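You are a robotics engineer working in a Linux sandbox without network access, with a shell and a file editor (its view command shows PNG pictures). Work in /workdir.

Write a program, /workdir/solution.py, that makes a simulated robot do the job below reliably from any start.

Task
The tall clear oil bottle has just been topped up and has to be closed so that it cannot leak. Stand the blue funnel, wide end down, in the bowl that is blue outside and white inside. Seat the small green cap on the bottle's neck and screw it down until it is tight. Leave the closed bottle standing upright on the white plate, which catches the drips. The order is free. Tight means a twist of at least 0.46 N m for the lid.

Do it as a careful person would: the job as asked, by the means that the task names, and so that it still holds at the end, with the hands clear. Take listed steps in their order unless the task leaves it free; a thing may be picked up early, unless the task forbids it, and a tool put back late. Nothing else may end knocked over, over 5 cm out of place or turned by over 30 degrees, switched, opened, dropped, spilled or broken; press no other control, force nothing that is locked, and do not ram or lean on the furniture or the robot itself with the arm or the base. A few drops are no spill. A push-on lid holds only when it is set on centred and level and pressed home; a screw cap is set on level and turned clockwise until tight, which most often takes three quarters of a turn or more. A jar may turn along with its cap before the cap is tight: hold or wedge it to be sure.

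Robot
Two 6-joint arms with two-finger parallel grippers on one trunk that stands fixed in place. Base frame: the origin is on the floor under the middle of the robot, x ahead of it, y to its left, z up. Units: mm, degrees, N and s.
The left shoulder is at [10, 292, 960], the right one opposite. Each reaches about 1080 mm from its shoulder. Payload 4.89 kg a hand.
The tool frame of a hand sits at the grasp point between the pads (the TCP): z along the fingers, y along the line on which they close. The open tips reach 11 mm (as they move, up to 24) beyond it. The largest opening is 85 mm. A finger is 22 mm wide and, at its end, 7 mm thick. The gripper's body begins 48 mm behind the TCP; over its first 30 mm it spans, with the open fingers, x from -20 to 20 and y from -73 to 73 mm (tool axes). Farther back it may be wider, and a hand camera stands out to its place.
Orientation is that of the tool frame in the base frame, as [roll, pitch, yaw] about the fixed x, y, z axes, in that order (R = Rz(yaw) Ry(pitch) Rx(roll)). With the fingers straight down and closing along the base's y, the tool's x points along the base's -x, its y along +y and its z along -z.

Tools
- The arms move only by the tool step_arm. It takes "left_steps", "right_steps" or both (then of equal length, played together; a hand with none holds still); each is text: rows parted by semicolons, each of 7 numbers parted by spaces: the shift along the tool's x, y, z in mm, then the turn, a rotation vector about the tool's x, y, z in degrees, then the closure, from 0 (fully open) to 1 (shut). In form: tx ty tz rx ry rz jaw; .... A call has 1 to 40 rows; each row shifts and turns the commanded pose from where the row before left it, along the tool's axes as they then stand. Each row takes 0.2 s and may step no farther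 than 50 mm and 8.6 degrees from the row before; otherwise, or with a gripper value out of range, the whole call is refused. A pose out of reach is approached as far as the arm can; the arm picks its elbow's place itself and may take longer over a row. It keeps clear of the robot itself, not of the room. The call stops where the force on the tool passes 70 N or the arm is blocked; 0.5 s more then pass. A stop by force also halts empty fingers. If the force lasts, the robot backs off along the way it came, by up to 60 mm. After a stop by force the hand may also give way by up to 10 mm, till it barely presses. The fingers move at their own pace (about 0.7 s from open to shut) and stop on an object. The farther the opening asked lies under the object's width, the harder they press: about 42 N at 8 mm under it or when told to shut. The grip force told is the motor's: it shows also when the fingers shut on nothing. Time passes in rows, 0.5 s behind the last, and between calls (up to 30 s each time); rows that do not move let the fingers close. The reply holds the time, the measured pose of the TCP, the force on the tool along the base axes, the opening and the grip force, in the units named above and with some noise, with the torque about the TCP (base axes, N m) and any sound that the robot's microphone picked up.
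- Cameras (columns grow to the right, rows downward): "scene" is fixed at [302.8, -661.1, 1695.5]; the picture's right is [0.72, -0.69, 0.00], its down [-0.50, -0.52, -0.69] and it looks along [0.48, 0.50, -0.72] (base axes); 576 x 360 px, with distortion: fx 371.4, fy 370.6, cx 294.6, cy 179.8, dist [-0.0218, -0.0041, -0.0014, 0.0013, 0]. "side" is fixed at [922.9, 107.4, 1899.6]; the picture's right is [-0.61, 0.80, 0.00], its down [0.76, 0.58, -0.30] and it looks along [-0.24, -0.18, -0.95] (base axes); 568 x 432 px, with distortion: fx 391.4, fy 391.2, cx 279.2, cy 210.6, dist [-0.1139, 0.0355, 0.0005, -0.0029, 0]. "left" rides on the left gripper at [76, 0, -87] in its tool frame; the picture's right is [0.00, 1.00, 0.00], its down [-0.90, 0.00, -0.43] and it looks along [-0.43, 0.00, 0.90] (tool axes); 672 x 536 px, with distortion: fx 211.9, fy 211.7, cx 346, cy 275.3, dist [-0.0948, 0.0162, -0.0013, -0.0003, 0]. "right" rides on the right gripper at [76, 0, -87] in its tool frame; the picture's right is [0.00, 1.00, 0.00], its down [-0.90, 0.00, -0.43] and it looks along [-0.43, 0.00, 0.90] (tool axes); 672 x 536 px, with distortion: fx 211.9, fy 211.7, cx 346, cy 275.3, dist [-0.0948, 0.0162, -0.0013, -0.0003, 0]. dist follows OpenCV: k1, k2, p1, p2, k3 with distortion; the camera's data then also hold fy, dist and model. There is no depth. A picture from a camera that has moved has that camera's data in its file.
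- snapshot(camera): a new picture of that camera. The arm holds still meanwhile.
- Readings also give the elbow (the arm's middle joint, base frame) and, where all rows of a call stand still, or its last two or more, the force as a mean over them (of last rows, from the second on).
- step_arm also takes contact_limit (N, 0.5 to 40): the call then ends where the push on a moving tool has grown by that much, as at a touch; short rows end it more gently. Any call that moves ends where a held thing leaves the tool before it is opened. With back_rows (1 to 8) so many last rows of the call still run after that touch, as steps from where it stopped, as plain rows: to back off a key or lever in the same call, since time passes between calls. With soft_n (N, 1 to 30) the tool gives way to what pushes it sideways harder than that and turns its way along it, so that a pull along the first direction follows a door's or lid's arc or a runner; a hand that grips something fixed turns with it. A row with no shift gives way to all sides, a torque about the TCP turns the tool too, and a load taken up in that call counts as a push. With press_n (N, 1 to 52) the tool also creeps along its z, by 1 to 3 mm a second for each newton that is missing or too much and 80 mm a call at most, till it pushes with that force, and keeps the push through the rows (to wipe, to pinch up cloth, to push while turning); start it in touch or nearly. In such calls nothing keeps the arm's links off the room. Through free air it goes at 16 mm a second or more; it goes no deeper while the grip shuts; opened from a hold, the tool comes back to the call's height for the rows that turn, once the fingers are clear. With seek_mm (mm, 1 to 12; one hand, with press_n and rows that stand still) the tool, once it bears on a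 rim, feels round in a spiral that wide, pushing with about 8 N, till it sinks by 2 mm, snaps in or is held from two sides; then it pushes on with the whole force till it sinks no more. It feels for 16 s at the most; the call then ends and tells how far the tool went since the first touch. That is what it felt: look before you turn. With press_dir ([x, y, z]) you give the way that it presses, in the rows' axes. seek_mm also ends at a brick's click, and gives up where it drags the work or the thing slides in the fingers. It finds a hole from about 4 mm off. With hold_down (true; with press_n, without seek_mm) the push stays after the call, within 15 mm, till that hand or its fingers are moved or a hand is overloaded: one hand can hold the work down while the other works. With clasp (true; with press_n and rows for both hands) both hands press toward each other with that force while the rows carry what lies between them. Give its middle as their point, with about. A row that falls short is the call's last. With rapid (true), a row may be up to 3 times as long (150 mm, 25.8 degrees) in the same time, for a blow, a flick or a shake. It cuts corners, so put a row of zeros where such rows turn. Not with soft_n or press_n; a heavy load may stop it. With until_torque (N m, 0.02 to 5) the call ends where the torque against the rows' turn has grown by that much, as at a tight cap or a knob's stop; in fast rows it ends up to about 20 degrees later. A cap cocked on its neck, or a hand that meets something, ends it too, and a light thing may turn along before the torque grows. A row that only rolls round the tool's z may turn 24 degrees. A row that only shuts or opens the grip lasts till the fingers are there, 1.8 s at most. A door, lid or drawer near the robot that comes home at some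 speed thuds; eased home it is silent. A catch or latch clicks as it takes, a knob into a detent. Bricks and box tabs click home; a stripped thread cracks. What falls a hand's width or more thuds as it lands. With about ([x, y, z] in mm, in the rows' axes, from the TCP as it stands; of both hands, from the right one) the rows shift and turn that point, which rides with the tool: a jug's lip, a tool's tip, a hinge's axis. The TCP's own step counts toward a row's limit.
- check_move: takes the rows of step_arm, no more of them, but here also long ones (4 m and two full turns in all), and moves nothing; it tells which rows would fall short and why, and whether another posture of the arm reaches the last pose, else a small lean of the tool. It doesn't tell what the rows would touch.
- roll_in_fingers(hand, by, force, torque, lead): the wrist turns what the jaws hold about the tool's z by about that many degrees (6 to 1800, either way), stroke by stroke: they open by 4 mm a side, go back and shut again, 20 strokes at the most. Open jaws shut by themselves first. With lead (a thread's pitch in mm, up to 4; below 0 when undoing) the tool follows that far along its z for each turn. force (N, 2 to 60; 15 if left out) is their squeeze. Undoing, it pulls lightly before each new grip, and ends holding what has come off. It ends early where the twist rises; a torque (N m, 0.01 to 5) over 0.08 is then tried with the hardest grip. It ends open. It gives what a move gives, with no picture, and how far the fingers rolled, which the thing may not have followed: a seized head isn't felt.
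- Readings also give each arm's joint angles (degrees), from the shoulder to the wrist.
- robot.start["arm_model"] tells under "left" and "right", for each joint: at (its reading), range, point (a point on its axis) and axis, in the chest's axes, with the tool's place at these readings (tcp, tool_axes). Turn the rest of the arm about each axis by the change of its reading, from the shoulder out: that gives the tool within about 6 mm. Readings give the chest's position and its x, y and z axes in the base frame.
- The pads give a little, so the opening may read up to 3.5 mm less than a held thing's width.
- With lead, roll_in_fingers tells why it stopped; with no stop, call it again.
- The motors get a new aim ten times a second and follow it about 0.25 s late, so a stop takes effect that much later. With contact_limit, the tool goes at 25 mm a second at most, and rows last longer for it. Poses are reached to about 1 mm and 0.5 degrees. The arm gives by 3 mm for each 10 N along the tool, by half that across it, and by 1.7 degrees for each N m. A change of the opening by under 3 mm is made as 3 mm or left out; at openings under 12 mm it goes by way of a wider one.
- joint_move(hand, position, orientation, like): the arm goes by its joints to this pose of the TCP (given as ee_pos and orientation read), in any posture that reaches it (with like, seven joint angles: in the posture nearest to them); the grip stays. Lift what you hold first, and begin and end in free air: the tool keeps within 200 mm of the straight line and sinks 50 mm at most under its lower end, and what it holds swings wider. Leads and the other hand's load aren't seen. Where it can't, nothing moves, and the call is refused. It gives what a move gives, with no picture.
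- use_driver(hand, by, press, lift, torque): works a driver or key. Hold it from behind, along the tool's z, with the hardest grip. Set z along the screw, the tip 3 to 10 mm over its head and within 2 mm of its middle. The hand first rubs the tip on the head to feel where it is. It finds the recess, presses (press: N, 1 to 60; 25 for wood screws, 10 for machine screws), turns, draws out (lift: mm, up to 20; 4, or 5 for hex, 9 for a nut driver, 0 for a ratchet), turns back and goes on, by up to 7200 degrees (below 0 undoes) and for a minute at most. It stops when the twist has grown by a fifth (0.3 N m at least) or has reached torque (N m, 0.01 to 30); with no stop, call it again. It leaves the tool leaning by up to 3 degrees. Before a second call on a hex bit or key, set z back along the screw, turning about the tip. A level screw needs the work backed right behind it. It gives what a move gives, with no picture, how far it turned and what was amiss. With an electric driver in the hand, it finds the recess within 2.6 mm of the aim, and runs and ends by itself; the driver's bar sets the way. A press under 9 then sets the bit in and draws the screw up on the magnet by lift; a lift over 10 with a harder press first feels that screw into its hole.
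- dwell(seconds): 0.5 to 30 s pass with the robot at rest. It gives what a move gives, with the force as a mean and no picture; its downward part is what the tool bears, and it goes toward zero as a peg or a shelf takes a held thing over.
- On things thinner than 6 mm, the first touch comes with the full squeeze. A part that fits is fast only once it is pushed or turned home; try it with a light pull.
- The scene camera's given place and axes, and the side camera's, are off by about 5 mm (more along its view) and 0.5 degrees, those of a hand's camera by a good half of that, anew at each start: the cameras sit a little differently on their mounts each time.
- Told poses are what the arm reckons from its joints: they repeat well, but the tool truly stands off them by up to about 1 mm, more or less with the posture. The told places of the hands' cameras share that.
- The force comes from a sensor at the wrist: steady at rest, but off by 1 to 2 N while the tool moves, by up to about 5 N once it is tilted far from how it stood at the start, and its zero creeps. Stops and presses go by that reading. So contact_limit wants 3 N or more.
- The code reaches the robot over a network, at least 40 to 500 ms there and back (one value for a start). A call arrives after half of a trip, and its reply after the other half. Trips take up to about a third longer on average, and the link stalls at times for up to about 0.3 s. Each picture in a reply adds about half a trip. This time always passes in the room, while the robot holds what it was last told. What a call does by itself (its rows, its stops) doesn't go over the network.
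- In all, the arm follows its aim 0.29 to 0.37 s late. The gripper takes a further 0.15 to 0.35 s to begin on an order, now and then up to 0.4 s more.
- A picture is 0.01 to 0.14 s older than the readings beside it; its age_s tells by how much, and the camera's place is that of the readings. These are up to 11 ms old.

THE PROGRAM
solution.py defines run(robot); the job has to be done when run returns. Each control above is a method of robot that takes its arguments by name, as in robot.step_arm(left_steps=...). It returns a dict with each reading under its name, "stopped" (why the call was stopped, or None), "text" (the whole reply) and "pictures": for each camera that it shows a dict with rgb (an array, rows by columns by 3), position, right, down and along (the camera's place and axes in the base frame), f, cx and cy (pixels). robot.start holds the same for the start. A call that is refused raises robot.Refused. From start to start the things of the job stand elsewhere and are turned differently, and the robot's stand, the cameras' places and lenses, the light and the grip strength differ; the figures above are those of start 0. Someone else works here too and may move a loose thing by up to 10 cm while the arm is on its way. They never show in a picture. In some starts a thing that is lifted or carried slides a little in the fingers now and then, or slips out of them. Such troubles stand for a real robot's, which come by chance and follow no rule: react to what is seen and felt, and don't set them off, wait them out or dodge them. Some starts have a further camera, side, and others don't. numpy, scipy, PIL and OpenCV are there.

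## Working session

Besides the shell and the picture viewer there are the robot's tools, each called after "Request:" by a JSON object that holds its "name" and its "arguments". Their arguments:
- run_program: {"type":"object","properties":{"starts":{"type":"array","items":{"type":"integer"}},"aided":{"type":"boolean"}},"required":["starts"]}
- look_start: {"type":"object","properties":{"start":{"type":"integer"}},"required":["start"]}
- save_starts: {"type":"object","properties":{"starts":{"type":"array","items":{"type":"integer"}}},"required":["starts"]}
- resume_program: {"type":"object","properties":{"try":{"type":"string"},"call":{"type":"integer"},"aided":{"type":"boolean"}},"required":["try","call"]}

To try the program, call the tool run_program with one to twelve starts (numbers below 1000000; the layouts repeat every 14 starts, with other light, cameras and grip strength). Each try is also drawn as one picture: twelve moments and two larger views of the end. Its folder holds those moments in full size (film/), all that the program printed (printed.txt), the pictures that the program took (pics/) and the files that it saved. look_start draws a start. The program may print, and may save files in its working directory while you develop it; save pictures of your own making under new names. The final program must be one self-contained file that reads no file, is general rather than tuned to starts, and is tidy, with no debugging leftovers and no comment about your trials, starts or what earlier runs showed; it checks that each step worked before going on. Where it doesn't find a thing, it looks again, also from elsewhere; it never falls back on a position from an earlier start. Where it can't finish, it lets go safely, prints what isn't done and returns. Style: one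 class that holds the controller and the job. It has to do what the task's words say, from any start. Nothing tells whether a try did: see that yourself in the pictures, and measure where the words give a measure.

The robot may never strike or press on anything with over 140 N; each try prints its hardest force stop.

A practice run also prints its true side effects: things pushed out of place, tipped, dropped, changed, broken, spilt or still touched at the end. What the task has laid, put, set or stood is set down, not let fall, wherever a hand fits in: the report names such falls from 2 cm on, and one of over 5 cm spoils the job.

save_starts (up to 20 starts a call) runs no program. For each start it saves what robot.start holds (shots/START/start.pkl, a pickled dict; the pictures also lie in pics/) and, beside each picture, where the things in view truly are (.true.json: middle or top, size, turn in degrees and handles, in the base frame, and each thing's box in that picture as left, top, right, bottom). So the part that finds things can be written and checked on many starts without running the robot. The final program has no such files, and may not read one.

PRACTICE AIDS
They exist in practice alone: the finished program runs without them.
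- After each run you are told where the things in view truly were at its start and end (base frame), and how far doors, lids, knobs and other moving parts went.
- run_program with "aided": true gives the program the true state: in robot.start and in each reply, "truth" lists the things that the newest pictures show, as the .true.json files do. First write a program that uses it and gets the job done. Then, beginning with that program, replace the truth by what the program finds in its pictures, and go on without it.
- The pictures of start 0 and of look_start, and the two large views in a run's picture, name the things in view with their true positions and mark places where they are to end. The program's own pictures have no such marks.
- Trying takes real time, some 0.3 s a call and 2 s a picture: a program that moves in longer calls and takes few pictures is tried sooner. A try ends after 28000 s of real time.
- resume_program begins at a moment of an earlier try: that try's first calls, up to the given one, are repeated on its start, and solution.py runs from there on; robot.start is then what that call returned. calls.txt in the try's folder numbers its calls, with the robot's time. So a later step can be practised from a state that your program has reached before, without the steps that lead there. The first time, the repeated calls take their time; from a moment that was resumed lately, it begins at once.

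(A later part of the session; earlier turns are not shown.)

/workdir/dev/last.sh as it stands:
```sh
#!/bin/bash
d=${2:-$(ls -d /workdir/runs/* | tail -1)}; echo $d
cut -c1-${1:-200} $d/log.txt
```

```bash
cd /workdir && for d in runs/026_* runs/017_*; do echo "${d: -2} $(grep 'grip right cap' $d/log.txt | head -1 | awk '{print $6}') $(grep 'grip left shoulder' $d/log.txt | head -1| awk '{print $5}'): $(grep '  roll' $d/log.txt | awk '{printf "%s:%s ", $3, $7}')"; done; dev/last.sh 200 runs/026_start68 | grep -E "carry|survey"
```

```text
57 37.8 58.8: 50:0.02 50:0.04 50:0.03 50:0.04 12:0.03 12:0.02 12:0.03 12:0.13 11:0.43 6:0.54 3:0.64 
59 33.9 59.6: 50:0.02 50:0.04 50:0.02 50:0.02 12:0.01 12:0.02 12:0.01 11:0.17 12:0.34 7:0.49 4:0.62 2:0.6 2:0.47 4:0.57 2:0.69 
67 29.8 60.1: 50:0.02 50:0.02 50:0.02 50:0.02 12:0.02 12:0.02 12:0.03 12:0.17 11:0.55 3:0.61 2:0.59 2:0.52 4:0.54 
68 27.0 60.1: 50:0.04 50:0.04 50:0.02 50:0.03 12:0.03 12:0.04 13:0.04 11:0.2 12:0.52 4:0.59 2:0.64 2:0.74 
69 28.9 64.0: 50:0.03 50:0.05 50:0.03 50:0.02 12:0.04 12:0.04 12:0.01 12:0.13 12:0.3 9:0.54 3:0.63 2:0.52 4:0.64 2:0.69 
70 32.5 60.8: 50:0.04 50:0.02 50:0.04 50:0.05 12:0.02 12:0.03 12:0.02 12:0.17 12:0.27 10:0.56 4:0.56 4:0.67 2:0.67 2:0.69 
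71 35.4 61.1: 50:0.02 50:0.03 50:0.02 50:0.03 12:0.03 12:0.04 12:0.05 12:0.16 12:0.3 9:0.56 3:0.62 2:0.53 3:0.61 2:0.71 
72 26.5 61.6: 50:0.02 50:0.02 50:0.03 50:0.02 12:0.0 12:0.01 12:0.01 12:0.22 11:0.5 4:0.56 3:0.67 
73 43.8 61.1: 50:0.01 50:0.01 50:0.0 50:0.01 12:0.0 12:0.03 12:0.0 11:0.16 12:0.39 6:0.57 2:0.48 4:0.66 
74 28.7 60.8: 50:0.01 50:0.04 50:0.05 50:0.05 12:0.06 12:0.04 12:0.05 12:0.23 11:0.53 4:0.65 2:0.58 3:0.62 2:0.71 
75 34.8 59.2: 50:0.0 50:0.02 50:0.04 50:0.04 12:0.04 12:0.04 12:0.03 12:0.26 10:0.55 3:0.48 5:0.58 2:0.68 
76 35.0 61.5: 50:0.04 50:0.05 50:0.0 50:0.03 12:0.03 12:0.03 12:0.04 12:0.24 10:0.54 3:0.66 
55 39.4 57.6: 50:0.04 50:0.02 50:0.03 50:0.02 12:0.03 12:0.03 12:0.04 12:0.1 12:0.41 6:0.58 3:0.63 2:0.68 
56 43.9 55.9: 50:0.03 50:0.04 50:0.03 50:0.04 12:0.04 12:0.03 12:0.02 12:0.13 12:0.35 8:0.36 7:0.7 
57  : 
58 31.1 61.6: 50:0.04 50:0.02 50:0.04 50:0.04 12:0.04 12:0.03 12:0.03 12:0.22 11:0.49 4:0.63 2:0.63 2:0.64 2:0.64 2:0.69 
59 33.4 59.6: 50:0.02 50:0.03 50:0.03 50:0.02 12:0.02 12:0.02 12:0.0 12:0.17 12:0.4 7:0.45 5:0.59 2:0.53 4:0.54 3:0.63 2:0.65 
60 41.4 62.1: 50:0.05 50:0.07 50:0.07 50:0.06 12:0.07 12:0.05 12:0.05 11:0.23 11:0.59 3:0.66 2:0.48 6:0.62 2:0.68 2:0.64 2:0.79 
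61 33.6 58.4: 50:0.03 50:0.02 50:0.03 50:0.03 12:0.02 12:0.03 12:0.02 12:0.21 11:0.45 5:0.52 4:0.36 7:0.7 
62 45.1 58.1: 50:0.04 50:0.02 50:0.05 50:0.05 12:0.03 12:0.04 12:0.05 12:0.25 10:0.51 5:0.67 2:0.74 
63 29.9 63.2: 50:0.02 50:0.01 50:0.05 50:0.03 12:0.03 12:0.03 12:0.04 12:0.25 10:0.52 4:0.62 2:0.7 
64 38.4 62.3: 50:0.03 50:0.04 50:0.05 50:0.03 12:0.04 12:0.05 12:0.02 12:0.22 10:0.54 4:0.65 2:0.68 
65 30.7 62.4: 50:0.02 50:0.05 50:0.05 50:0.03 12:0.05 12:0.05 12:0.05 12:0.2 11:0.45 5:0.64 2:0.6 2:0.58 3:0.65 2:0.59 
66 34.5 57.6: 50:0.01 50:0.0 50:0.02 50:0.03 12:0.03 12:0.03 12:0.02 12:0.22 11:0.56 3:0.63 2:0.66 
3 survey plate[-8.  7.] bowl[-2. -3.] bottle[-12.    4.5] funnel[-2.7 -0.2] cap[nan nan] missing [] on neck False | funnel:[767.7  69.2 740. ] yaw 43.0 tilt 0 bottle tilt 0
22 survey plate[-5.  1.] bowl[4. 3.] bottle[ 3.5 -2. ] funnel[ 3.3 -0.2] cap[nan nan] missing [] on neck False | funnel:[767.7  69.2 740. ] yaw 43.0 tilt 0 bottle tilt 0
109 survey plate[-6.1  1.5] bowl[1.7 2.1] bottle[ 4.  -4.5] funnel[5.4 2.3] cap[0. 0.] missing [] on neck False | funnel:[864.8 351.9 796. ] yaw 65.0 tilt 0 bottle tilt 0
113 carry right [ 966.   -42.5 1016.9   22.6   55. ] [ 904.  -150.4 1016.9   17.7   55. ] [ 842.  -258.4 1016.9   11.7   55. ]
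145 survey plate[-6.1  1.5] bowl[1.7 2.1] bottle[-0.8 -1.8] funnel[4.7 1.1] cap[0. 0.] missing [] on neck False | funnel:[864.8 351.9 796. ] yaw 65.0 tilt 0 bottle tilt 0
149 carry right [ 899.2 -240.8 1016.9   12.1   55. ] [ 878.1 -264.6 1016.9   10.8   55. ] [ 857.  -288.4 1016.9    9.4   55. ]
173 survey plate[-3.1 -1.5] bowl[1.7 2.1] bottle[-0.6 -1.3] funnel[5.1 1.1] cap[0. 0.] missing [] on neck False | funnel:[864.8 351.9 796. ] yaw 65.0 tilt 0 bottle tilt 0
178 carry right [ 884.4 -269.3 1016.9   10.4   55. ] [ 870.7 -279.5 1016.9    9.8   55. ] [ 857.  -289.6 1016.9    9.3   55. ]
203 survey plate[-3.1 -1.5] bowl[1.7 2.1] bottle[-0.2 -1.9] funnel[5.3 1.2] cap[1.5 0. ] missing [] on neck False | funnel:[864.8 351.9 796. ] yaw 65.0 tilt 0 bottle tilt 0
332 survey plate[-6.1  1.5] bowl[1.7 2.1] bottle[-0.3 -1.8] funnel[5.4 1.7] cap[-0.3 -1.8] missing [] on neck True | funnel:[864.8 351.9 796. ] yaw 65.0 tilt 0 bottle tilt 0
336 carry right [ 857.7 -290.8 1039.9    9.2   85. ] [ 875.3 -385.1 1039.9    2.5   85. ] [ 892.9 -479.5 1039.9   -4.1   85. ]
368 survey plate[-3.1  2.3] bowl[1.7 2.1] bottle[-3.  3.] funnel[6.8 2.6] cap[-2.  1.] missing [] on neck True | funnel:[864.8 351.9 796. ] yaw 65.0 tilt 0 bottle tilt 0
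```

```bash
cd /workdir; wc -l src/*.py; cat src/00_head.py src/10_arm.py; cat dev/build.sh
```

```text
  102 src/00_head.py
  216 src/10_arm.py
  192 src/20_see.py
  149 src/30_find.py
  452 src/40_job.py
 1111 total
"""Stand the funnel in the bowl, screw the cap on the oil bottle and stand it on the plate.

A pose is [x, y, z, heading, pitch]: the place of the TCP, the compass direction of the
fingers and how far they point below the horizon. The jaws always close along a level line.
The place of a thing is the middle of its foot. Units are mm, degrees, N and N m.
"""
from collections import Counter
from contextlib import suppress
from itertools import product

import cv2
import numpy as np
from scipy.ndimage import map_coordinates
from scipy.optimize import least_squares, minimize
from scipy.spatial.transform import Rotation

HANDS = ("left", "right")
UP = np.array([0.0, 0.0, 1.0])
OPEN = 85.0
CAMERA = (76.0, 0.0, -87.0)  # a hand camera's nominal place, in the tool's axes
TABLE_HEIGHT = 750.0  # of a usual table; the true one is seen and then felt
FARTHEST = 1080.0  # no arm reaches a thing farther ahead
LOOKOUTS = (
    {"left": (560, 230, 1230, -10, 62), "right": (560, -260, 1230, 5, 62)},
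    {"left": (700, 330, 1170, -30, 65), "right": (700, -340, 1170, 25, 65)},
    {"left": (640, 130, 1170, 0, 80), "right": (640, -170, 1170, 0, 80)},
)

# What a camera sees of each thing: its colour, and circles as (height, radius).
LOOKS = {
    "funnel": ("blue", ((0, 57.5), (6, 57.5), (70, 8))),
    "spout": ("blue", ((70, 9), (125, 8))),
    "bowl": ("white", ((67, 74.3),)),
    "filled": ("white or blue", ((10, 45), (40, 66), (68, 75))),
    "plate": ("white", ((19, 100),)),
    "cap": ("green", ((0, 18.3), (17, 18.3))),
    "bottle": ("yellow", ((5, 42), (90, 42))),
    "closed": ("green", ((252, 18), (276, 18.3))),
}
SURE = {"plate": 0.5, "bowl": 0.5, "bottle": 0.1, "funnel": 0.6, "cap": 0.6}  # least match
# The room that each thing takes: upright cylinders as (bottom, top, radius).
BULK = {
    "funnel": ((0, 12, 78), (12, 70, 48), (70, 125, 10)),
    "bowl": ((0, 68, 76),),
    "plate": ((0, 20, 100),),
    "cap": ((0, 18, 19),),
    "bottle": ((0, 195, 47), (195, 235, 38), (235, 278, 20)),
}
FOOT = {"funnel": 57, "bowl": 27, "plate": 58, "cap": 18, "bottle": 40}

SPOUT = 105  # heights above a thing's foot
SHOULDER = 220
RING = 253
NECK = 262
MOUTH = 273
CLOSED_CAP = 259
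FUNNEL_SEAT = 57  # the funnel's foot above the table when it stands in the bowl
FUNNEL_LIFT = 100
PLATE_FLOOR = 6
RING_RADIUS = 17.3
TAB_RADIUS = 68
TAB_SHIFT = 11  # the funnel's axis from the bowl's, away from the tab
STANDOFF = 100
AMPLE = 20
TIPS_AT_40 = 22.3
CAP_GRIP = 24.5
CAP_LOOK = 90
NECK_LOOK = 362
WIDTHS = {"spout": (9, 27), "neck": (25, 41), "shoulder": (50, 78), "cap": (32, 40)}
TWIST_PER_DEGREE = 0.042
TIGHT = 0.46
TIGHTEN_TO = 0.65


class Job:
    """The controller of the two arms and the job that they do."""

    def __init__(self, robot):
        self.robot = robot
        self.state = robot.start
        self.troubles = (RuntimeError, robot.Refused)
        self.opening = {hand: OPEN for hand in HANDS}
        self.heading = {hand: 0.0 for hand in HANDS}
        self.load = {hand: None for hand in HANDS}
        self.chain = {hand: self.read_chain(hand) for hand in HANDS}
        self.mount = {hand: np.array(CAMERA) for hand in HANDS}
        self.calibrated = set()
        self.table = TABLE_HEIGHT
        self.table_felt = False
        self.table_span = None
        self.at = {}
        self.missing = list(BULK)
        self.views = []
        self.tries = Counter()
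        self.funnel_in_bowl = False
        self.lean = UP  # the funnel's axis
        self.tab = np.zeros(3)  # the direction of its tab once it is over the bowl
        self.bias = 0.0  # by how much a hand's camera sees it too high
        self.cap_on_neck = False
        self.turned = 0.0
        self.tight = False

    # ---------------------------------------------------------------- the arms' geometry

    def read_chain(self, hand):
        model = self.robot.start["arm_model"][hand]
        chest = np.array(self.robot.start["chest position"], float)
        real = np.linalg.norm(model["axis"], axis=1) > 0.5
        axes = np.array(model["axis"], float)[real]
        return {
            "real": real,
            "at": np.array(model["at"], float)[real],
            "range": np.array(model["range"], float)[real],
            "points": np.array(model["point"], float)[real] + chest,
            "axes": axes / np.linalg.norm(axes, axis=1, keepdims=True),
            "tcp": np.array(model["tcp"], float) + chest,
            "frame": Rotation.from_matrix(np.array(model["tool_axes"], float).T).as_matrix(),
        }

    @staticmethod
    def frame(pose):
        heading, pitch = np.radians(pose[3:5])
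        ch, sh, cp, sp = np.cos(heading), np.sin(heading), np.cos(pitch), np.sin(pitch)
        return np.array([[-ch * sp, -sh, ch * cp], [-sh * sp, ch, sh * cp], [-cp, 0.0, -sp]])

    @staticmethod
    def shifted(pose, by):
        return np.r_[pose[:3] + by, pose[3:]]

    def backed(self, pose, distance):
        return self.shifted(pose, -distance * self.frame(pose)[:, 2])

    def joints(self, hand):
        return np.array(self.state[hand + "_joint angles"], float)[self.chain[hand]["real"]]

    def tool(self, hand):
        turn = Rotation.from_euler("xyz", self.state[hand + "_orientation"], degrees=True)
        return np.array(self.state[hand + "_ee_pos"], float), turn.as_matrix()

    def pose(self, hand):
        place, frame = self.tool(hand)
        heading = np.degrees(np.arctan2(-frame[0, 1], frame[1, 1]))
        heading += 360 * round((self.heading[hand] - heading) / 360)
        return np.r_[place, heading, np.degrees(np.arctan2(-frame[2, 2], -frame[2, 0]))]

    def bearing(self, hand, place):
        """The heading from the arm's base to a place."""
        dx, dy = place[:2] - self.chain[hand]["points"][0, :2]
        return np.degrees(np.arctan2(dy, dx))

    def forward(self, hand, angles):
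        """The TCP, the tool's frame and the joints' points and axes at these angles."""
        chain = self.chain[hand]
        turns = Rotation.from_rotvec(chain["axes"] * np.radians(angles - chain["at"])[:, None])
        frame, shift, points, axes = np.eye(3), np.zeros(3), [], []
        for point, axis, turn in zip(chain["points"], chain["axes"], turns.as_matrix()):
            points.append(frame @ point + shift)
            axes.append(frame @ axis)
            shift = shift + frame @ (point - turn @ point)
            frame = frame @ turn
        return frame @ chain["tcp"] + shift, frame @ chain["frame"], np.array(points), np.array(axes)

    def solve(self, hand, pose, angles):
        """Joint angles for a pose, clear of limits and of a stretched arm, or None."""
        low, high = (self.chain[hand]["range"] + [4, -4]).T.copy()
        low[2], low[4], high[4] = 14, 25, 155
        goal = self.frame(pose)
        for _ in range(25):
            tcp, frame, points, axes = self.forward(hand, angles)
            error = np.r_[pose[:3] - tcp, 300 * Rotation.from_matrix(goal @ frame.T).as_rotvec()]
            if np.linalg.norm(error) < 1:
                return angles
            jacobian = np.vstack([np.cross(axes, tcp - points).T, 300 * axes.T])
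            step = np.degrees(jacobian.T @ np.linalg.solve(jacobian @ jacobian.T + 25 * np.eye(6), error))
            angles = np.clip(angles + step * min(1, 25 / np.abs(step).max()), low, high)
        return None

    # ---------------------------------------------------------------- keeping clear of things

    def arm_bulk(self, hand, angles, opening):
        """The forearm, wrist and hand as upright cylinders (x, y, bottom, top, radius)."""
        tcp, frame, (_, _, elbow, wrist, knee, flange), _ = self.forward(hand, angles)
        along, outward = frame[:, 2], (wrist - knee) / np.linalg.norm(wrist - knee)
        links = ((elbow, wrist, 50, 7), (wrist + 15 * outward, knee, 46, 4),
                 (knee, flange - 100 * along, 46, 3), (flange - 115 * along, tcp - 95 * along, 42, 5))
        balls = [(*point, radius) for a, b, radius, n in links for point in np.linspace(a, b, n)]
        parts = [(76, 0, -87, 28), (0, 0, -66, 26)]
        for side in (-1, 1):
            parts += [(0, side * (opening / 4 + 32), -58, 21), (0, side * (opening / 2 + 10), -22, 15),
                      (0, side * (opening / 2 + 2), 8, 11)]
        balls += [(*(tcp + frame @ part[:3]), part[3]) for part in np.array(parts, float)]
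        x, y, z, radius = np.array(balls).T
        return np.c_[x, y, z - radius, z + radius, radius]

    @staticmethod
    def bulk(thing, place):
        return np.array([(*place[:2], place[2] + low, place[2] + high, radius)
                         for low, high, radius in BULK[thing]], float)

    @staticmethod
    def gap(these, those):
        """The least distance between two sets of upright cylinders."""
        a, b = these[:, None], those[None]
        across = np.linalg.norm(a[..., :2] - b[..., :2], axis=2) - a[..., 4] - b[..., 4]
        return np.maximum(across, np.maximum(a[..., 2] - b[..., 3], b[..., 2] - a[..., 3])).min()

    def obstacles(self, hand, without=(), places=None):
        other = HANDS[1 - HANDS.index(hand)]
        things = [self.bulk(thing, place) for thing, place in {**self.at, **(places or {})}.items()
                  if thing not in without and not (thing == "cap" and self.cap_on_neck)]
        return np.vstack(things + [self.arm_bulk(other, self.joints(other), self.opening[other])])

    def clearance(self, hand, poses, obstacles, opening=OPEN, load=None, angles=None):
        """The least room along straight lines through the poses; -inf if out of reach.

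        A load is (thing, its place from the TCP). The wall is taken to begin close beyond
        the plate, since the table ends there.
        """
        wall = min(self.at["plate"][1] - 195 if "plate" in self.at else 0, -640)
        angles = self.chain[hand]["at"] if angles is None else angles
        least = np.inf
        for pose in [poses[0]] + self.between(poses, 25, 12):
            angles = self.solve(hand, pose, angles)
            if angles is None:
                return -np.inf
            arm = self.arm_bulk(hand, angles, opening)
            least = min(least, self.gap(arm, obstacles), (arm[:, 1] - arm[:, 4]).min() - wall,
                        arm[:-8, 2].min() - self.table)
            if load:
                least = min(least, self.gap(self.bulk(load[0], pose[:3] + load[1]), obstacles))
            if least < 0:
                break
        return least

    # ---------------------------------------------------------------- moving

    @staticmethod
    def between(poses, step, turn, eased=False):
        """The poses along straight lines, at most step mm and turn degrees apart."""
        path = []
        for a, b in zip(poses[:-1], poses[1:]):
            rows = max(np.linalg.norm((b - a)[:3]) / step, np.linalg.norm((b - a)[3:]) / turn)
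            count = max(1, int(np.ceil(rows * (1.5 if eased else 1))))
            shares = np.arange(1, count + 1) / count
            path += [a + share * (b - a) for share in (shares ** 2 * (3 - 2 * shares) if eased else shares)]
        return path

    def play(self, hand, shifts, **options):
        """Run rows of shifts and turns at the hand's present opening; tell why they stopped."""
        closure = 1 - self.opening[hand] / OPEN
        text = ";".join(" ".join(f"{value:.3f}" for value in (*row, closure)) for row in shifts)
        self.state = self.robot.step_arm(**{hand + "_steps": text}, **options)
        return self.state["stopped"]

    def rest(self, hand, rows=2, **options):
        return self.play(hand, np.zeros((rows, 6)), **options)

    def follow(self, hand, poses, step, eased=False, **options):
        """Go along straight lines through the poses; tell why the hand stopped early."""
        path = self.between([self.pose(hand)] + [np.array(pose, float) for pose in poses], step, 7.5, eased)
        place, frame = self.tool(hand)
        for first in range(0, len(path), 40):
            rows = []
            for pose in path[first:first + 40]:
                goal = self.frame(pose)
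                turn = Rotation.from_matrix(frame.T @ goal).as_rotvec(degrees=True)
                rows.append(np.r_[frame.T @ (pose[:3] - place), turn])
                place, frame = pose[:3], goal
            before = self.heading[hand]
            stopped = self.play(hand, rows, **options)
            self.heading[hand] = (before + pose[3]) / 2 if stopped else pose[3]
            if stopped:
                return stopped
        return None

    def move(self, hand, *poses, step=35, eased=False, **options):
        """Go through the poses and make sure that the hand has arrived."""
        for route in (poses, poses[-1:]):
            stopped = self.follow(hand, route, step, eased, **options)
            if stopped:
                raise RuntimeError(f"the {hand} hand {stopped}")
            if np.linalg.norm(self.tool(hand)[0] - poses[-1][:3]) < 6:
                return
        raise RuntimeError(f"the {hand} hand fell short of its aim")

    def settle(self, hand, pose):
        """Arrive as exactly as the arm can."""
        for _ in range(3):
            self.move(hand, pose, step=12)
            if np.linalg.norm(self.tool(hand)[0][:2] - pose[:2]) < 0.6:
                return

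    def travel(self, hand, goal, without=()):
        """Go to a pose by the first route that is clear, with whatever the hand carries."""
        here, goal, load = self.pose(hand), np.array(goal, float), self.load[hand]
        obstacles = self.obstacles(hand, (*without, *(load[:1] if load else ())))
        high = max(self.table + MOUTH + 70 - (load[1][2] if load else 0), goal[2])
        lifted, above = (np.r_[pose[:2], max(pose[2], high), pose[3:]] for pose in (here, goal))
        routes = [[goal], [lifted, goal], [above, goal], [lifted, above, goal]]
        if not load:
            hub = np.r_[LOOKOUTS[0][hand][:2], high, (here[3:] + goal[3:]) / 2]
            routes += [[hub, goal], [hub, above, goal], [lifted, hub, goal], [lifted, hub, above, goal],
                       [self.backed(here, 80), hub, self.backed(goal, 80), goal]]
        rooms = []
        for route in routes:
            rooms.append(self.clearance(hand, [here] + route, obstacles, self.opening[hand], load,
                                        self.joints(hand)))
            if rooms[-1] > 25:
                break
        if max(rooms) < 0:
            raise RuntimeError(f"the {hand} hand finds no clear way")
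        self.move(hand, *routes[int(np.argmax(rooms))], step=28 if load else 40, eased=bool(load))

    def set_jaws(self, hand, opening):
        self.opening[hand] = opening
        self.rest(hand)
        return self.state[hand + "_grip_width"]

#!/bin/bash
cd /workdir; cat src/*.py $1 > solution.py; python3 -m py_compile solution.py
```

```bash
cd /workdir; cat src/40_job.py
```

```text
    # ---------------------------------------------------------------- taking and setting down

    def plan_way(self, thing, goal, lift):
        """A short way for a lifted thing round the others: the places of its foot, and its room."""
        ends = [np.r_[place[:2], self.table + lift] for place in (self.at[thing], goal)]
        turns = np.vstack([(ends[0] + ends[1]) / 2, self.free_spots(-30) + lift * UP])
        others = np.vstack([self.bulk(other, place) for other, place in self.at.items()
                            if other != thing and self.apart(place, self.at[thing]) > 20])
        room = np.full(len(turns), 40.0)
        for end, own, other in product(ends, self.bulk(thing, ends[0]), others):
            if own[2] < other[3] + 8 and other[2] < own[3]:
                legs = (turns - end)[:, :2]
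                share = np.clip(legs @ (other[:2] - end[:2]) / (np.sum(legs ** 2, axis=1) + 1e-9), 0, 1)
                room = np.minimum(room, self.apart(end[:2] + share[:, None] * legs, other) - own[4] - other[4])
        best = np.argmin(self.apart(turns, ends[0]) + self.apart(turns, ends[1]) - 8 * room)
        return [ends[0], turns[best], ends[1]], room[best]

    def plan_grasp(self, thing, height, opening, hands, pitches, goal=None, lifts=(0,), places=None, least=4):
        """A hand and its poses to take a thing at and, with a goal, to carry and set it down at.

        Gives (hand, poses), or None if there is not the least room asked for.
        """
        place = {**self.at, **(places or {})}[thing]
        best, most = None, least
        for lift in lifts:
            way, width = ([], np.inf) if goal is None else self.plan_way(thing, goal, lift)
            feet = [place] if goal is None else [place, *way, goal]
            for hand, pitch, turn in product(hands, pitches, (0, -20, 20, -40, 40)):
                obstacles = self.obstacles(hand, (thing,), places)
                poses = [np.r_[foot + height * UP, self.bearing(hand, foot) + turn, pitch] for foot in feet]
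                room = min(width, self.clearance(hand, [poses[0], self.backed(poses[0], STANDOFF)], obstacles, opening))
                if goal is not None and room > most:
                    room = min(room, self.clearance(hand, poses, obstacles, 35),
                               self.clearance(hand, [poses[-1], self.backed(poses[-1], STANDOFF)], obstacles, opening))
                if room > most:
                    best, most = (hand, poses), room
                if room > AMPLE:
                    return best
        return best

    def close_in(self, thing, hand, grasp, opening):
        """Bring the open jaws round a thing, looking at it on the way.

        Gives the pose reached, and the views with the thing's place in each.
        """
        reach, sightings = grasp[:3] - self.at[thing], []
        self.opening[hand] = opening
        self.travel(hand, self.backed(grasp, STANDOFF))
        for distance, allowed in ((55, 25), (0, 6)):
            view = self.look(hand)
            before, self.at[thing] = self.at[thing], self.locate(thing, view)
            if self.apart(before, self.at[thing]) > allowed:
                raise RuntimeError(f"the {thing} has moved")
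            sightings.append((view, self.at[thing]))
            grasp = np.r_[self.at[thing] + reach, grasp[3:]]
            self.move(hand, self.backed(grasp, distance), step=10, **({} if distance else {"contact_limit": 6}))
        return grasp, sightings

    def grip(self, hand, part):
        narrow, wide = WIDTHS[part]
        self.set_jaws(hand, 0)
        self.rest(hand, 3)
        if not narrow < self.state[hand + "_grip_width"] < wide:
            raise RuntimeError(f"the {hand} hand did not get hold of the {part}")

    def check_held(self, hand, part):
        if self.state[hand + "_grip_width"] < WIDTHS[part][0]:
            raise RuntimeError(f"the {part} has slipped out of the {hand} hand")

    def touch_down(self, hand, depth, force=3.5):
        """Lower the hand by at most depth, till what it holds bears on something."""
        return self.follow(hand, [self.shifted(self.pose(hand), -depth * UP)], 2, contact_limit=force)

    def release(self, hand, opening=OPEN, distance=STANDOFF):
        """Open the jaws and draw the hand back along its fingers."""
        self.set_jaws(hand, opening)
        self.load[hand] = None
        self.move(hand, self.backed(self.pose(hand), distance), step=15)

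    # ---------------------------------------------------------------- the funnel

    def fetch_funnel(self):
        """Take the funnel from the table by its spout and stand it in the bowl."""
        plan = self.plan_grasp("funnel", SPOUT, 55, HANDS, (75, 62, 50, 40, 30),
                               self.at["bowl"] + FUNNEL_SEAT * UP, (FUNNEL_LIFT,))
        if plan is None:
            return False
        hand, (grasp, lifted, turn, above, end) = plan
        surveyed = [(view, self.at["funnel"]) for view in self.views]
        grasp, sightings = self.close_in("funnel", hand, grasp, 55)
        self.tab = Rotation.from_euler("z", end[3] - grasp[3], degrees=True).apply(self.find_tab(surveyed + sightings))
        self.bias = self.fit("funnel", *sightings[-1], 5)[0][2] - self.table
        self.grip(hand, "spout")
        self.load[hand] = ("funnel", -SPOUT * UP)
        self.move(hand, np.r_[grasp[:2], lifted[2:]], step=20, eased=True)
        self.move(hand, turn, above, step=20)
        self.seat_funnel(hand)
        return True

    def righting_poses(self, hand, pitch, near):
        """Poses to take the leaning funnel at and turn it level, at a heading near the one given."""
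        heading = near + (np.degrees(np.arctan2(self.lean[1], self.lean[0])) - near + 90) % 180 - 90
        ahead = self.frame([0, 0, 0, heading, 0])[:, 2]
        grasp = np.r_[self.at["funnel"] + SPOUT * self.lean, heading, pitch + np.degrees(np.arcsin(self.lean @ ahead))]
        above = np.r_[self.at["bowl"] + (FUNNEL_LIFT + SPOUT) * UP, heading, pitch]
        return [self.backed(grasp, STANDOFF), grasp, np.r_[grasp[:2], above[2] + 15, grasp[3:]], above]

    def right_funnel(self):
        """Lift the funnel that leans in the bowl, turn it level and seat it again."""
        for hand, pitch in product(HANDS, (75, 62, 50, 88)):
            poses = self.righting_poses(hand, pitch, self.bearing(hand, self.at["bowl"]))
            if self.clearance(hand, poses, self.obstacles(hand, ("funnel",)), 55) > 10:
                break
        else:
            return False
        self.opening[hand] = 55
        self.travel(hand, poses[0])
        self.at["funnel"], self.lean = self.find_lean(self.views + [self.look(hand)], self.at["bowl"])
        standoff, grasp, lifted, above = self.righting_poses(hand, pitch, poses[0][3])
        self.move(hand, standoff, self.backed(grasp, 55), step=15)
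        self.move(hand, grasp, step=10, contact_limit=6)
        self.grip(hand, "spout")
        self.load[hand] = ("funnel", -SPOUT * UP)
        self.move(hand, lifted, above, step=12)
        self.seat_funnel(hand)
        return True

    def seat_funnel(self, hand):
        """Lower the held funnel into the bowl, swaying so that neither its rim nor its tab catches."""
        high = self.pose(hand)[2]
        for allowed in (4, 4, 22):
            self.line_up_funnel(hand)
            pose = self.pose(hand)
            seat = np.r_[pose[:2], self.table + FUNNEL_SEAT - self.load[hand][1][2], pose[3:]]
            sways = [self.shifted(seat, height * UP + (-1) ** height * 4.5 * self.tab) for height in range(14, 0, -1)]
            self.follow(hand, [*sways, seat, self.shifted(seat, -7 * UP)], 2.4, contact_limit=4)
            self.check_held(hand, "spout")
            if self.pose(hand)[2] - seat[2] < allowed:
                self.release(hand, 55)
                return
            self.move(hand, np.r_[self.pose(hand)[:2], high, pose[3:]], step=12)
        raise RuntimeError("the funnel does not go into the bowl")

    def line_up_funnel(self, hand):
        """Bring the held funnel over the bowl so that both its rim and its tab fit in."""
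        for _ in range(5):
            self.check_held(hand, "spout")
            view, pose = self.look(hand), self.pose(hand)
            foot, share = self.fit("funnel", view, pose[:3] + self.load[hand][1], 5)
            if share < 0.3:
                foot, share = self.fit("funnel", view, self.search("funnel", [view], foot, 24)[0], 8)
            if share < 0.3:
                raise RuntimeError("the funnel is not seen in the hand")
            foot = self.fit("funnel", view, foot - self.bias * UP, 0.3)[0]
            self.load[hand] = ("funnel", foot - pose[:3])
            self.at["bowl"] = self.locate("bowl", view)
            shift = (self.at["bowl"] - TAB_SHIFT * self.tab - foot) * [1, 1, 0]
            if np.linalg.norm(shift) < 1:
                return
            self.move(hand, self.shifted(pose, shift), step=12)

    # ---------------------------------------------------------------- the bottle

    def plan_carry(self, goal):
        """Plan to carry the bottle by its neck, as low as the things on the way allow."""
        lifts = (32,) if goal[2] > self.table + 1 or self.at["bottle"][2] > self.table + 1 else (14, 32)
        hands = sorted(HANDS, key=lambda hand: max(self.apart(self.chain[hand]["points"][0], place)
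                                                   for place in (goal, self.at["bottle"])))
        height, pitches = (CLOSED_CAP + 8, (85, 70, 55, 45, 35, 25)) if self.cap_on_neck else (NECK, (55, 45, 35, 25))
        return self.plan_grasp("bottle", height, OPEN, hands, pitches, goal, lifts)

    def carry_bottle(self, plan, onto_plate=False):
        hand, (grasp, lifted, turn, above, _) = plan
        height = grasp[2] - self.at["bottle"][2]
        grasp, _ = self.close_in("bottle", hand, grasp, OPEN)
        self.grip(hand, "neck")
        self.load[hand] = ("bottle", -height * UP)
        self.move(hand, np.r_[grasp[:2], lifted[2:]], step=6)
        self.check_held(hand, "neck")
        self.move(hand, turn, above, step=18, eased=True)
        for _ in range(3 if onto_plate else 0):
            self.at["plate"] = self.locate("plate", self.look(hand))
            if self.apart(self.at["plate"], self.pose(hand)) < 4:
                break
            self.move(hand, np.r_[self.at["plate"][:2], above[2:]], step=18, eased=True)
        self.check_held(hand, "neck")
        if not self.touch_down(hand, above[2] - height - self.table + 12, 5):
            raise RuntimeError("the bottle found nothing to stand on")
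        self.at["bottle"] = np.r_[self.pose(hand)[:2], self.table + onto_plate * PLATE_FLOOR]
        self.release(hand)

    def plan_cap_grasp(self, places=None, least=0):
        """The heading at which the right hand has room to look at the cap and take it, or None."""
        cap, best, most = self.at["cap"], None, least
        obstacles = self.obstacles("right", ("cap",), places)
        for turn in (0, 30, -30, 60, -60, 90, -90, 115, -115):
            heading = self.bearing("right", cap) + turn
            above = [np.r_[cap + CAP_LOOK * UP, heading + side, 90] for side in (50, -50, 0)]
            room = self.clearance("right", above + [np.r_[cap + CAP_GRIP * UP, heading, 90]], obstacles, 62)
            if room > most:
                best, most = heading, room
            if room > AMPLE:
                break
        return best

    def plan_hold(self, places=None, least=0):
        return self.plan_grasp("bottle", SHOULDER, OPEN, ("left",), (20, 30), places=places, least=least)

    def suits_closing(self, spot, least):
        """Whether the bottle can be held and capped at this spot, with room and reach to spare."""
        places, top = {"bottle": spot}, np.r_[spot + NECK_LOOK * UP, self.bearing("right", spot), 90]
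        beyond = self.shifted(top, -least * self.frame(top)[:, 0])
        column = [beyond, self.shifted(top, (MOUTH - NECK_LOOK) * UP)]
        return (self.clearance("right", column, self.obstacles("right", ("bottle", "cap"))) > least
                and self.plan_hold(places, least) is not None
                and (self.cap_on_neck or self.plan_cap_grasp(places, least) is not None))

    def bring_bottle_near(self):
        """Carry the bottle to where both hands can work on it, toward the plate."""
        bottle = self.at["bottle"]
        for margin, space, least in ((45, 85, 15), (25, 65, 9), (10, 60, 5)):
            spots = self.free_spots(margin)
            for thing, place in self.at.items():
                if thing != "bottle" and not (thing == "cap" and self.cap_on_neck):
                    spots = spots[self.apart(spots, place) > BULK[thing][0][2] + space]
            cost = self.apart(spots, bottle) + 0.5 * self.apart(spots, self.at.get("plate", bottle))
            for spot in spots[np.argsort(cost)]:
                plan = self.suits_closing(spot, least) and self.plan_carry(spot)
                if plan:
                    self.carry_bottle(plan)
                    self.tries["bring"] += 1
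                    return True
        return False

    def stand_bottle_on_plate(self):
        plan = self.plan_carry(self.at["plate"] + PLATE_FLOOR * UP)
        if plan is None:
            return False
        self.carry_bottle(plan, onto_plate=True)
        return True

    # ---------------------------------------------------------------- the cap

    def close_bottle(self):
        """Hold the bottle with the left hand, and seat and tighten the cap with the right."""
        if not self.suits_closing(self.at["bottle"], 0 if self.tries["bring"] else 5):
            return self.bring_bottle_near()
        hand = "right"
        gripped = None if self.cap_on_neck else self.take_cap()
        bottle = self.at["bottle"]
        self.travel(hand, np.r_[bottle + NECK_LOOK * UP, self.bearing(hand, bottle), 90])
        self.hold_bottle()
        first = self.pose(hand)[3] + self.roll_room(hand, -1)
        self.circle_round(hand, "bottle", [np.r_[NECK_LOOK * UP, first - turn, 90] for turn in (180, 90, 0)], 3.0)
        self.rest(hand, 4)
        slack = self.state[hand + "_wrist_torque"][2]
        if gripped is not None:
            self.seat_cap(gripped)
        else:
            self.regrip_cap()
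        self.screw_down(slack)
        self.tight = True
        self.release("right", distance=NECK_LOOK - CLOSED_CAP - CAP_GRIP)
        self.release("left")
        return True

    def hold_bottle(self):
        self.at["bottle"] = self.locate("bottle", self.look("right"))
        plan = self.plan_hold()
        if plan is None:
            raise RuntimeError("there is no room to hold the bottle")
        grasp = plan[1][0]
        self.opening["left"] = OPEN
        self.travel("left", self.backed(grasp, STANDOFF))
        for distance in (60, 0):
            if self.apart(self.locate("bottle", self.look("right")), grasp) > 4:
                raise RuntimeError("the bottle has moved")
            self.move("left", self.backed(grasp, distance), step=10, contact_limit=6)
        self.grip("left", "shoulder")

    def take_cap(self):
        """Pick the cap up centred between the fingers; tell how deep in them it is seen."""
        hand, heading = "right", self.plan_cap_grasp()
        self.opening[hand] = 62
        self.circle_round(hand, "cap", [np.r_[CAP_LOOK * UP, heading + side, 90] for side in (50, -50, 0)], 3.0)
        grasp = np.r_[self.at["cap"] + CAP_GRIP * UP, heading, 90]
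        self.move(hand, self.shifted(grasp, 25 * UP), step=15)
        if self.apart(self.locate("cap", self.look(hand)), grasp) > 5:
            raise RuntimeError("the cap has moved")
        self.move(hand, self.shifted(grasp, 2 * UP), step=6, contact_limit=6)
        self.settle(hand, grasp)
        self.grip(hand, "cap")
        self.load[hand] = ("cap", -CAP_GRIP * UP)
        return self.cap_depth()

    def cap_depth(self):
        """How far beyond the TCP the camera sees the rim of the held cap."""
        self.check_held("right", "cap")
        view, (tcp, frame) = self.look("right"), self.tool("right")
        depths = np.arange(4, 38, 0.5)
        scores = self.match("cap", view, tcp + depths[:, None] * frame[:, 2], 2.0)
        if scores.max() < 0.3:
            raise RuntimeError("the cap does not sit level in the fingers")
        return np.average(depths, weights=np.maximum(scores - 0.9 * scores.max(), 0))

    def seat_cap(self, gripped):
        """Set the held cap on the neck and press it down to the thread."""
        hand = "right"
        slid = self.cap_depth() - gripped
        pose = np.r_[self.at["bottle"] + (MOUTH + CAP_GRIP + slid) * UP, self.pose(hand)[3], 90]
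        self.move(hand, self.shifted(pose, 20 * UP), step=15)
        self.settle(hand, self.shifted(pose, 7 * UP))
        self.touch_down(hand, 24)
        for feel in ({}, {"seek_mm": 4}, {"seek_mm": 7}):
            self.rest(hand, 8, press_n=9, **feel)
            self.check_held(hand, "cap")
            if pose[2] - self.pose(hand)[2] > 6:
                break
        else:
            raise RuntimeError("the cap does not go down over the neck")
        self.load[hand], self.cap_on_neck, self.turned = None, True, 0.0
        if abs(slid) > 3 or feel:
            self.regrip_cap()

    def regrip_cap(self):
        """Grip the cap that sits on the neck anew, on the bottle's axis."""
        hand = "right"
        self.set_jaws(hand, 55)
        pose = np.r_[self.at["bottle"] + (CLOSED_CAP + CAP_GRIP) * UP, self.pose(hand)[3], 90]
        self.move(hand, self.shifted(pose, 2 * UP), step=10, contact_limit=6)
        self.settle(hand, pose)
        self.grip(hand, "cap")

    def roll_room(self, hand, way):
        """How far the wrist can still roll about the fingers, clockwise (1) or against it (-1)."""
        chain = self.chain[hand]
        way *= np.sign(chain["axes"][5] @ chain["frame"][:, 2])
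        return abs(chain["range"][5][int(way > 0)] - self.joints(hand)[5]) - 8

    def roll(self, hand, angle, step, still=0, **options):
        """Roll the hand about its downward fingers; tell how far it went."""
        count, before = int(np.ceil(abs(angle) / step)), self.pose(hand)[3]
        self.play(hand, [[0, 0, 0, 0, 0, angle / count]] * count + [[0] * 6] * still, **options)
        self.heading[hand] = before - angle
        return before - self.pose(hand)[3]

    def screw_down(self, slack):
        """Turn the cap clockwise under a light push till the twist, read at rest, shows it tight.

        A cap that binds early is cocked: it is turned back and started again.
        """
        hand, twist, readings, restarts = "right", 0.0, [], 0
        while len(readings) < 60:
            if self.roll_room(hand, 1) < 15:
                self.set_jaws(hand, 50)
                self.roll(hand, -240, 20)
                self.grip(hand, "cap")
            if self.turned < 190 and twist < 0.15:
                self.turned += self.roll(hand, min(50, self.roll_room(hand, 1)), 5, 2, press_n=8, until_torque=0.25)
            else:
                angle = np.clip((TIGHTEN_TO + 0.04 - twist) / TWIST_PER_DEGREE, 2, 12)
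                self.turned += self.roll(hand, angle, 4, 3, press_n=8 if twist < 0.15 else 16)
            self.check_held(hand, "cap")
            twist = self.state[hand + "_wrist_torque"][2] - slack
            readings.append(twist)
            slipping = len(readings) > 8 and min(readings[-4:]) > TIGHT + 0.06 and twist < max(readings[-8:-4])
            if twist > 0.25 and self.turned < 150 and restarts < 2:
                self.roll(hand, -min(self.turned + 20, self.roll_room(hand, -1)), 6)
                self.regrip_cap()
                self.turned, twist, restarts = 0.0, 0.0, restarts + 1
            elif twist > TIGHTEN_TO or slipping:
                print(f"The cap is tight at {twist:.2f} N m, after {self.turned:.0f} degrees.")
                return
        raise RuntimeError("the cap does not get tight")

    # ---------------------------------------------------------------- the whole job

    def let_go(self):
        """Set down what a hand carries, open it and draw it back."""
        for hand in ("right", "left"):
            if self.load[hand] and self.state[hand + "_grip_width"] > 8:
                with suppress(*self.troubles):
                    self.carry_back(hand)
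                with suppress(*self.troubles):
                    self.touch_down(hand, self.pose(hand)[2] + self.load[hand][1][2] - self.table + 25)
            if self.opening[hand] == 0:
                with suppress(*self.troubles):
                    self.release(hand)
            self.load[hand] = None

    def carry_back(self, hand):
        """Bring what the hand carries close over the place that it was taken from."""
        (thing, offset), here = self.load[hand], self.pose(hand)
        home = self.at[thing] - offset + 14 * UP
        if self.apart(here, home) < 10:
            return
        if thing == "bottle":
            route = [foot - offset for foot in self.plan_way(thing, here, 32)[0][::-1]]
            self.move(hand, *(np.r_[place, here[3:]] for place in route), step=18, eased=True)
        else:
            clear = self.table + (NECK_LOOK if thing == "cap" else FUNNEL_LIFT - offset[2])
            self.move(hand, np.r_[here[:2], max(here[2], clear), here[3:]], step=15)
            self.travel(hand, np.r_[home, here[3:]])

    def open_tasks(self):
        """What is still to do by the last survey, each with its step and whether that can begin."""
        def seen(*things):
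            return not set(things) & set(self.missing)

        tasks, closed = {}, self.cap_on_neck and self.tight
        if not self.funnel_in_bowl:
            tasks["the funnel is not in the bowl"] = (self.fetch_funnel, seen("funnel", "bowl"))
        elif self.lean[2] < np.cos(np.radians(8)):
            tasks["the funnel leans in the bowl"] = (self.right_funnel, True)
        if not closed:
            tasks["the bottle is not closed tight"] = (self.close_bottle, seen("bottle", "cap"))
        if not (seen("bottle", "plate") and self.apart(self.at["bottle"], self.at["plate"]) < 20):
            tasks["the bottle does not stand on the plate"] = (self.stand_bottle_on_plate,
                                                               closed and seen("bottle", "plate"))
        return tasks

    def take_step(self):
        """Do the first step that can be done; one that was tried often lets the others go first."""
        steps = [step for step, ready in self.open_tasks().values() if ready]
        for step in sorted(steps, key=lambda step: self.tries[step] // 3):
            self.tries[step] += 1
            if step():
                return True
        return False

    def run(self):
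        for _ in range(16):
            try:
                self.survey()
                if not self.table_felt:
                    self.feel_table()
                    continue
                for hand in HANDS:
                    if hand not in self.calibrated:
                        self.calibrate(hand)
                        self.park()
                if not self.take_step():
                    break
            except self.troubles as trouble:
                print(f"Setback: {trouble}.")
                self.let_go()
        tasks = self.open_tasks()
        print("Not done: " + "; ".join(tasks) + "." if tasks else "The job is done.")


def run(robot):
    Job(robot).run()
```

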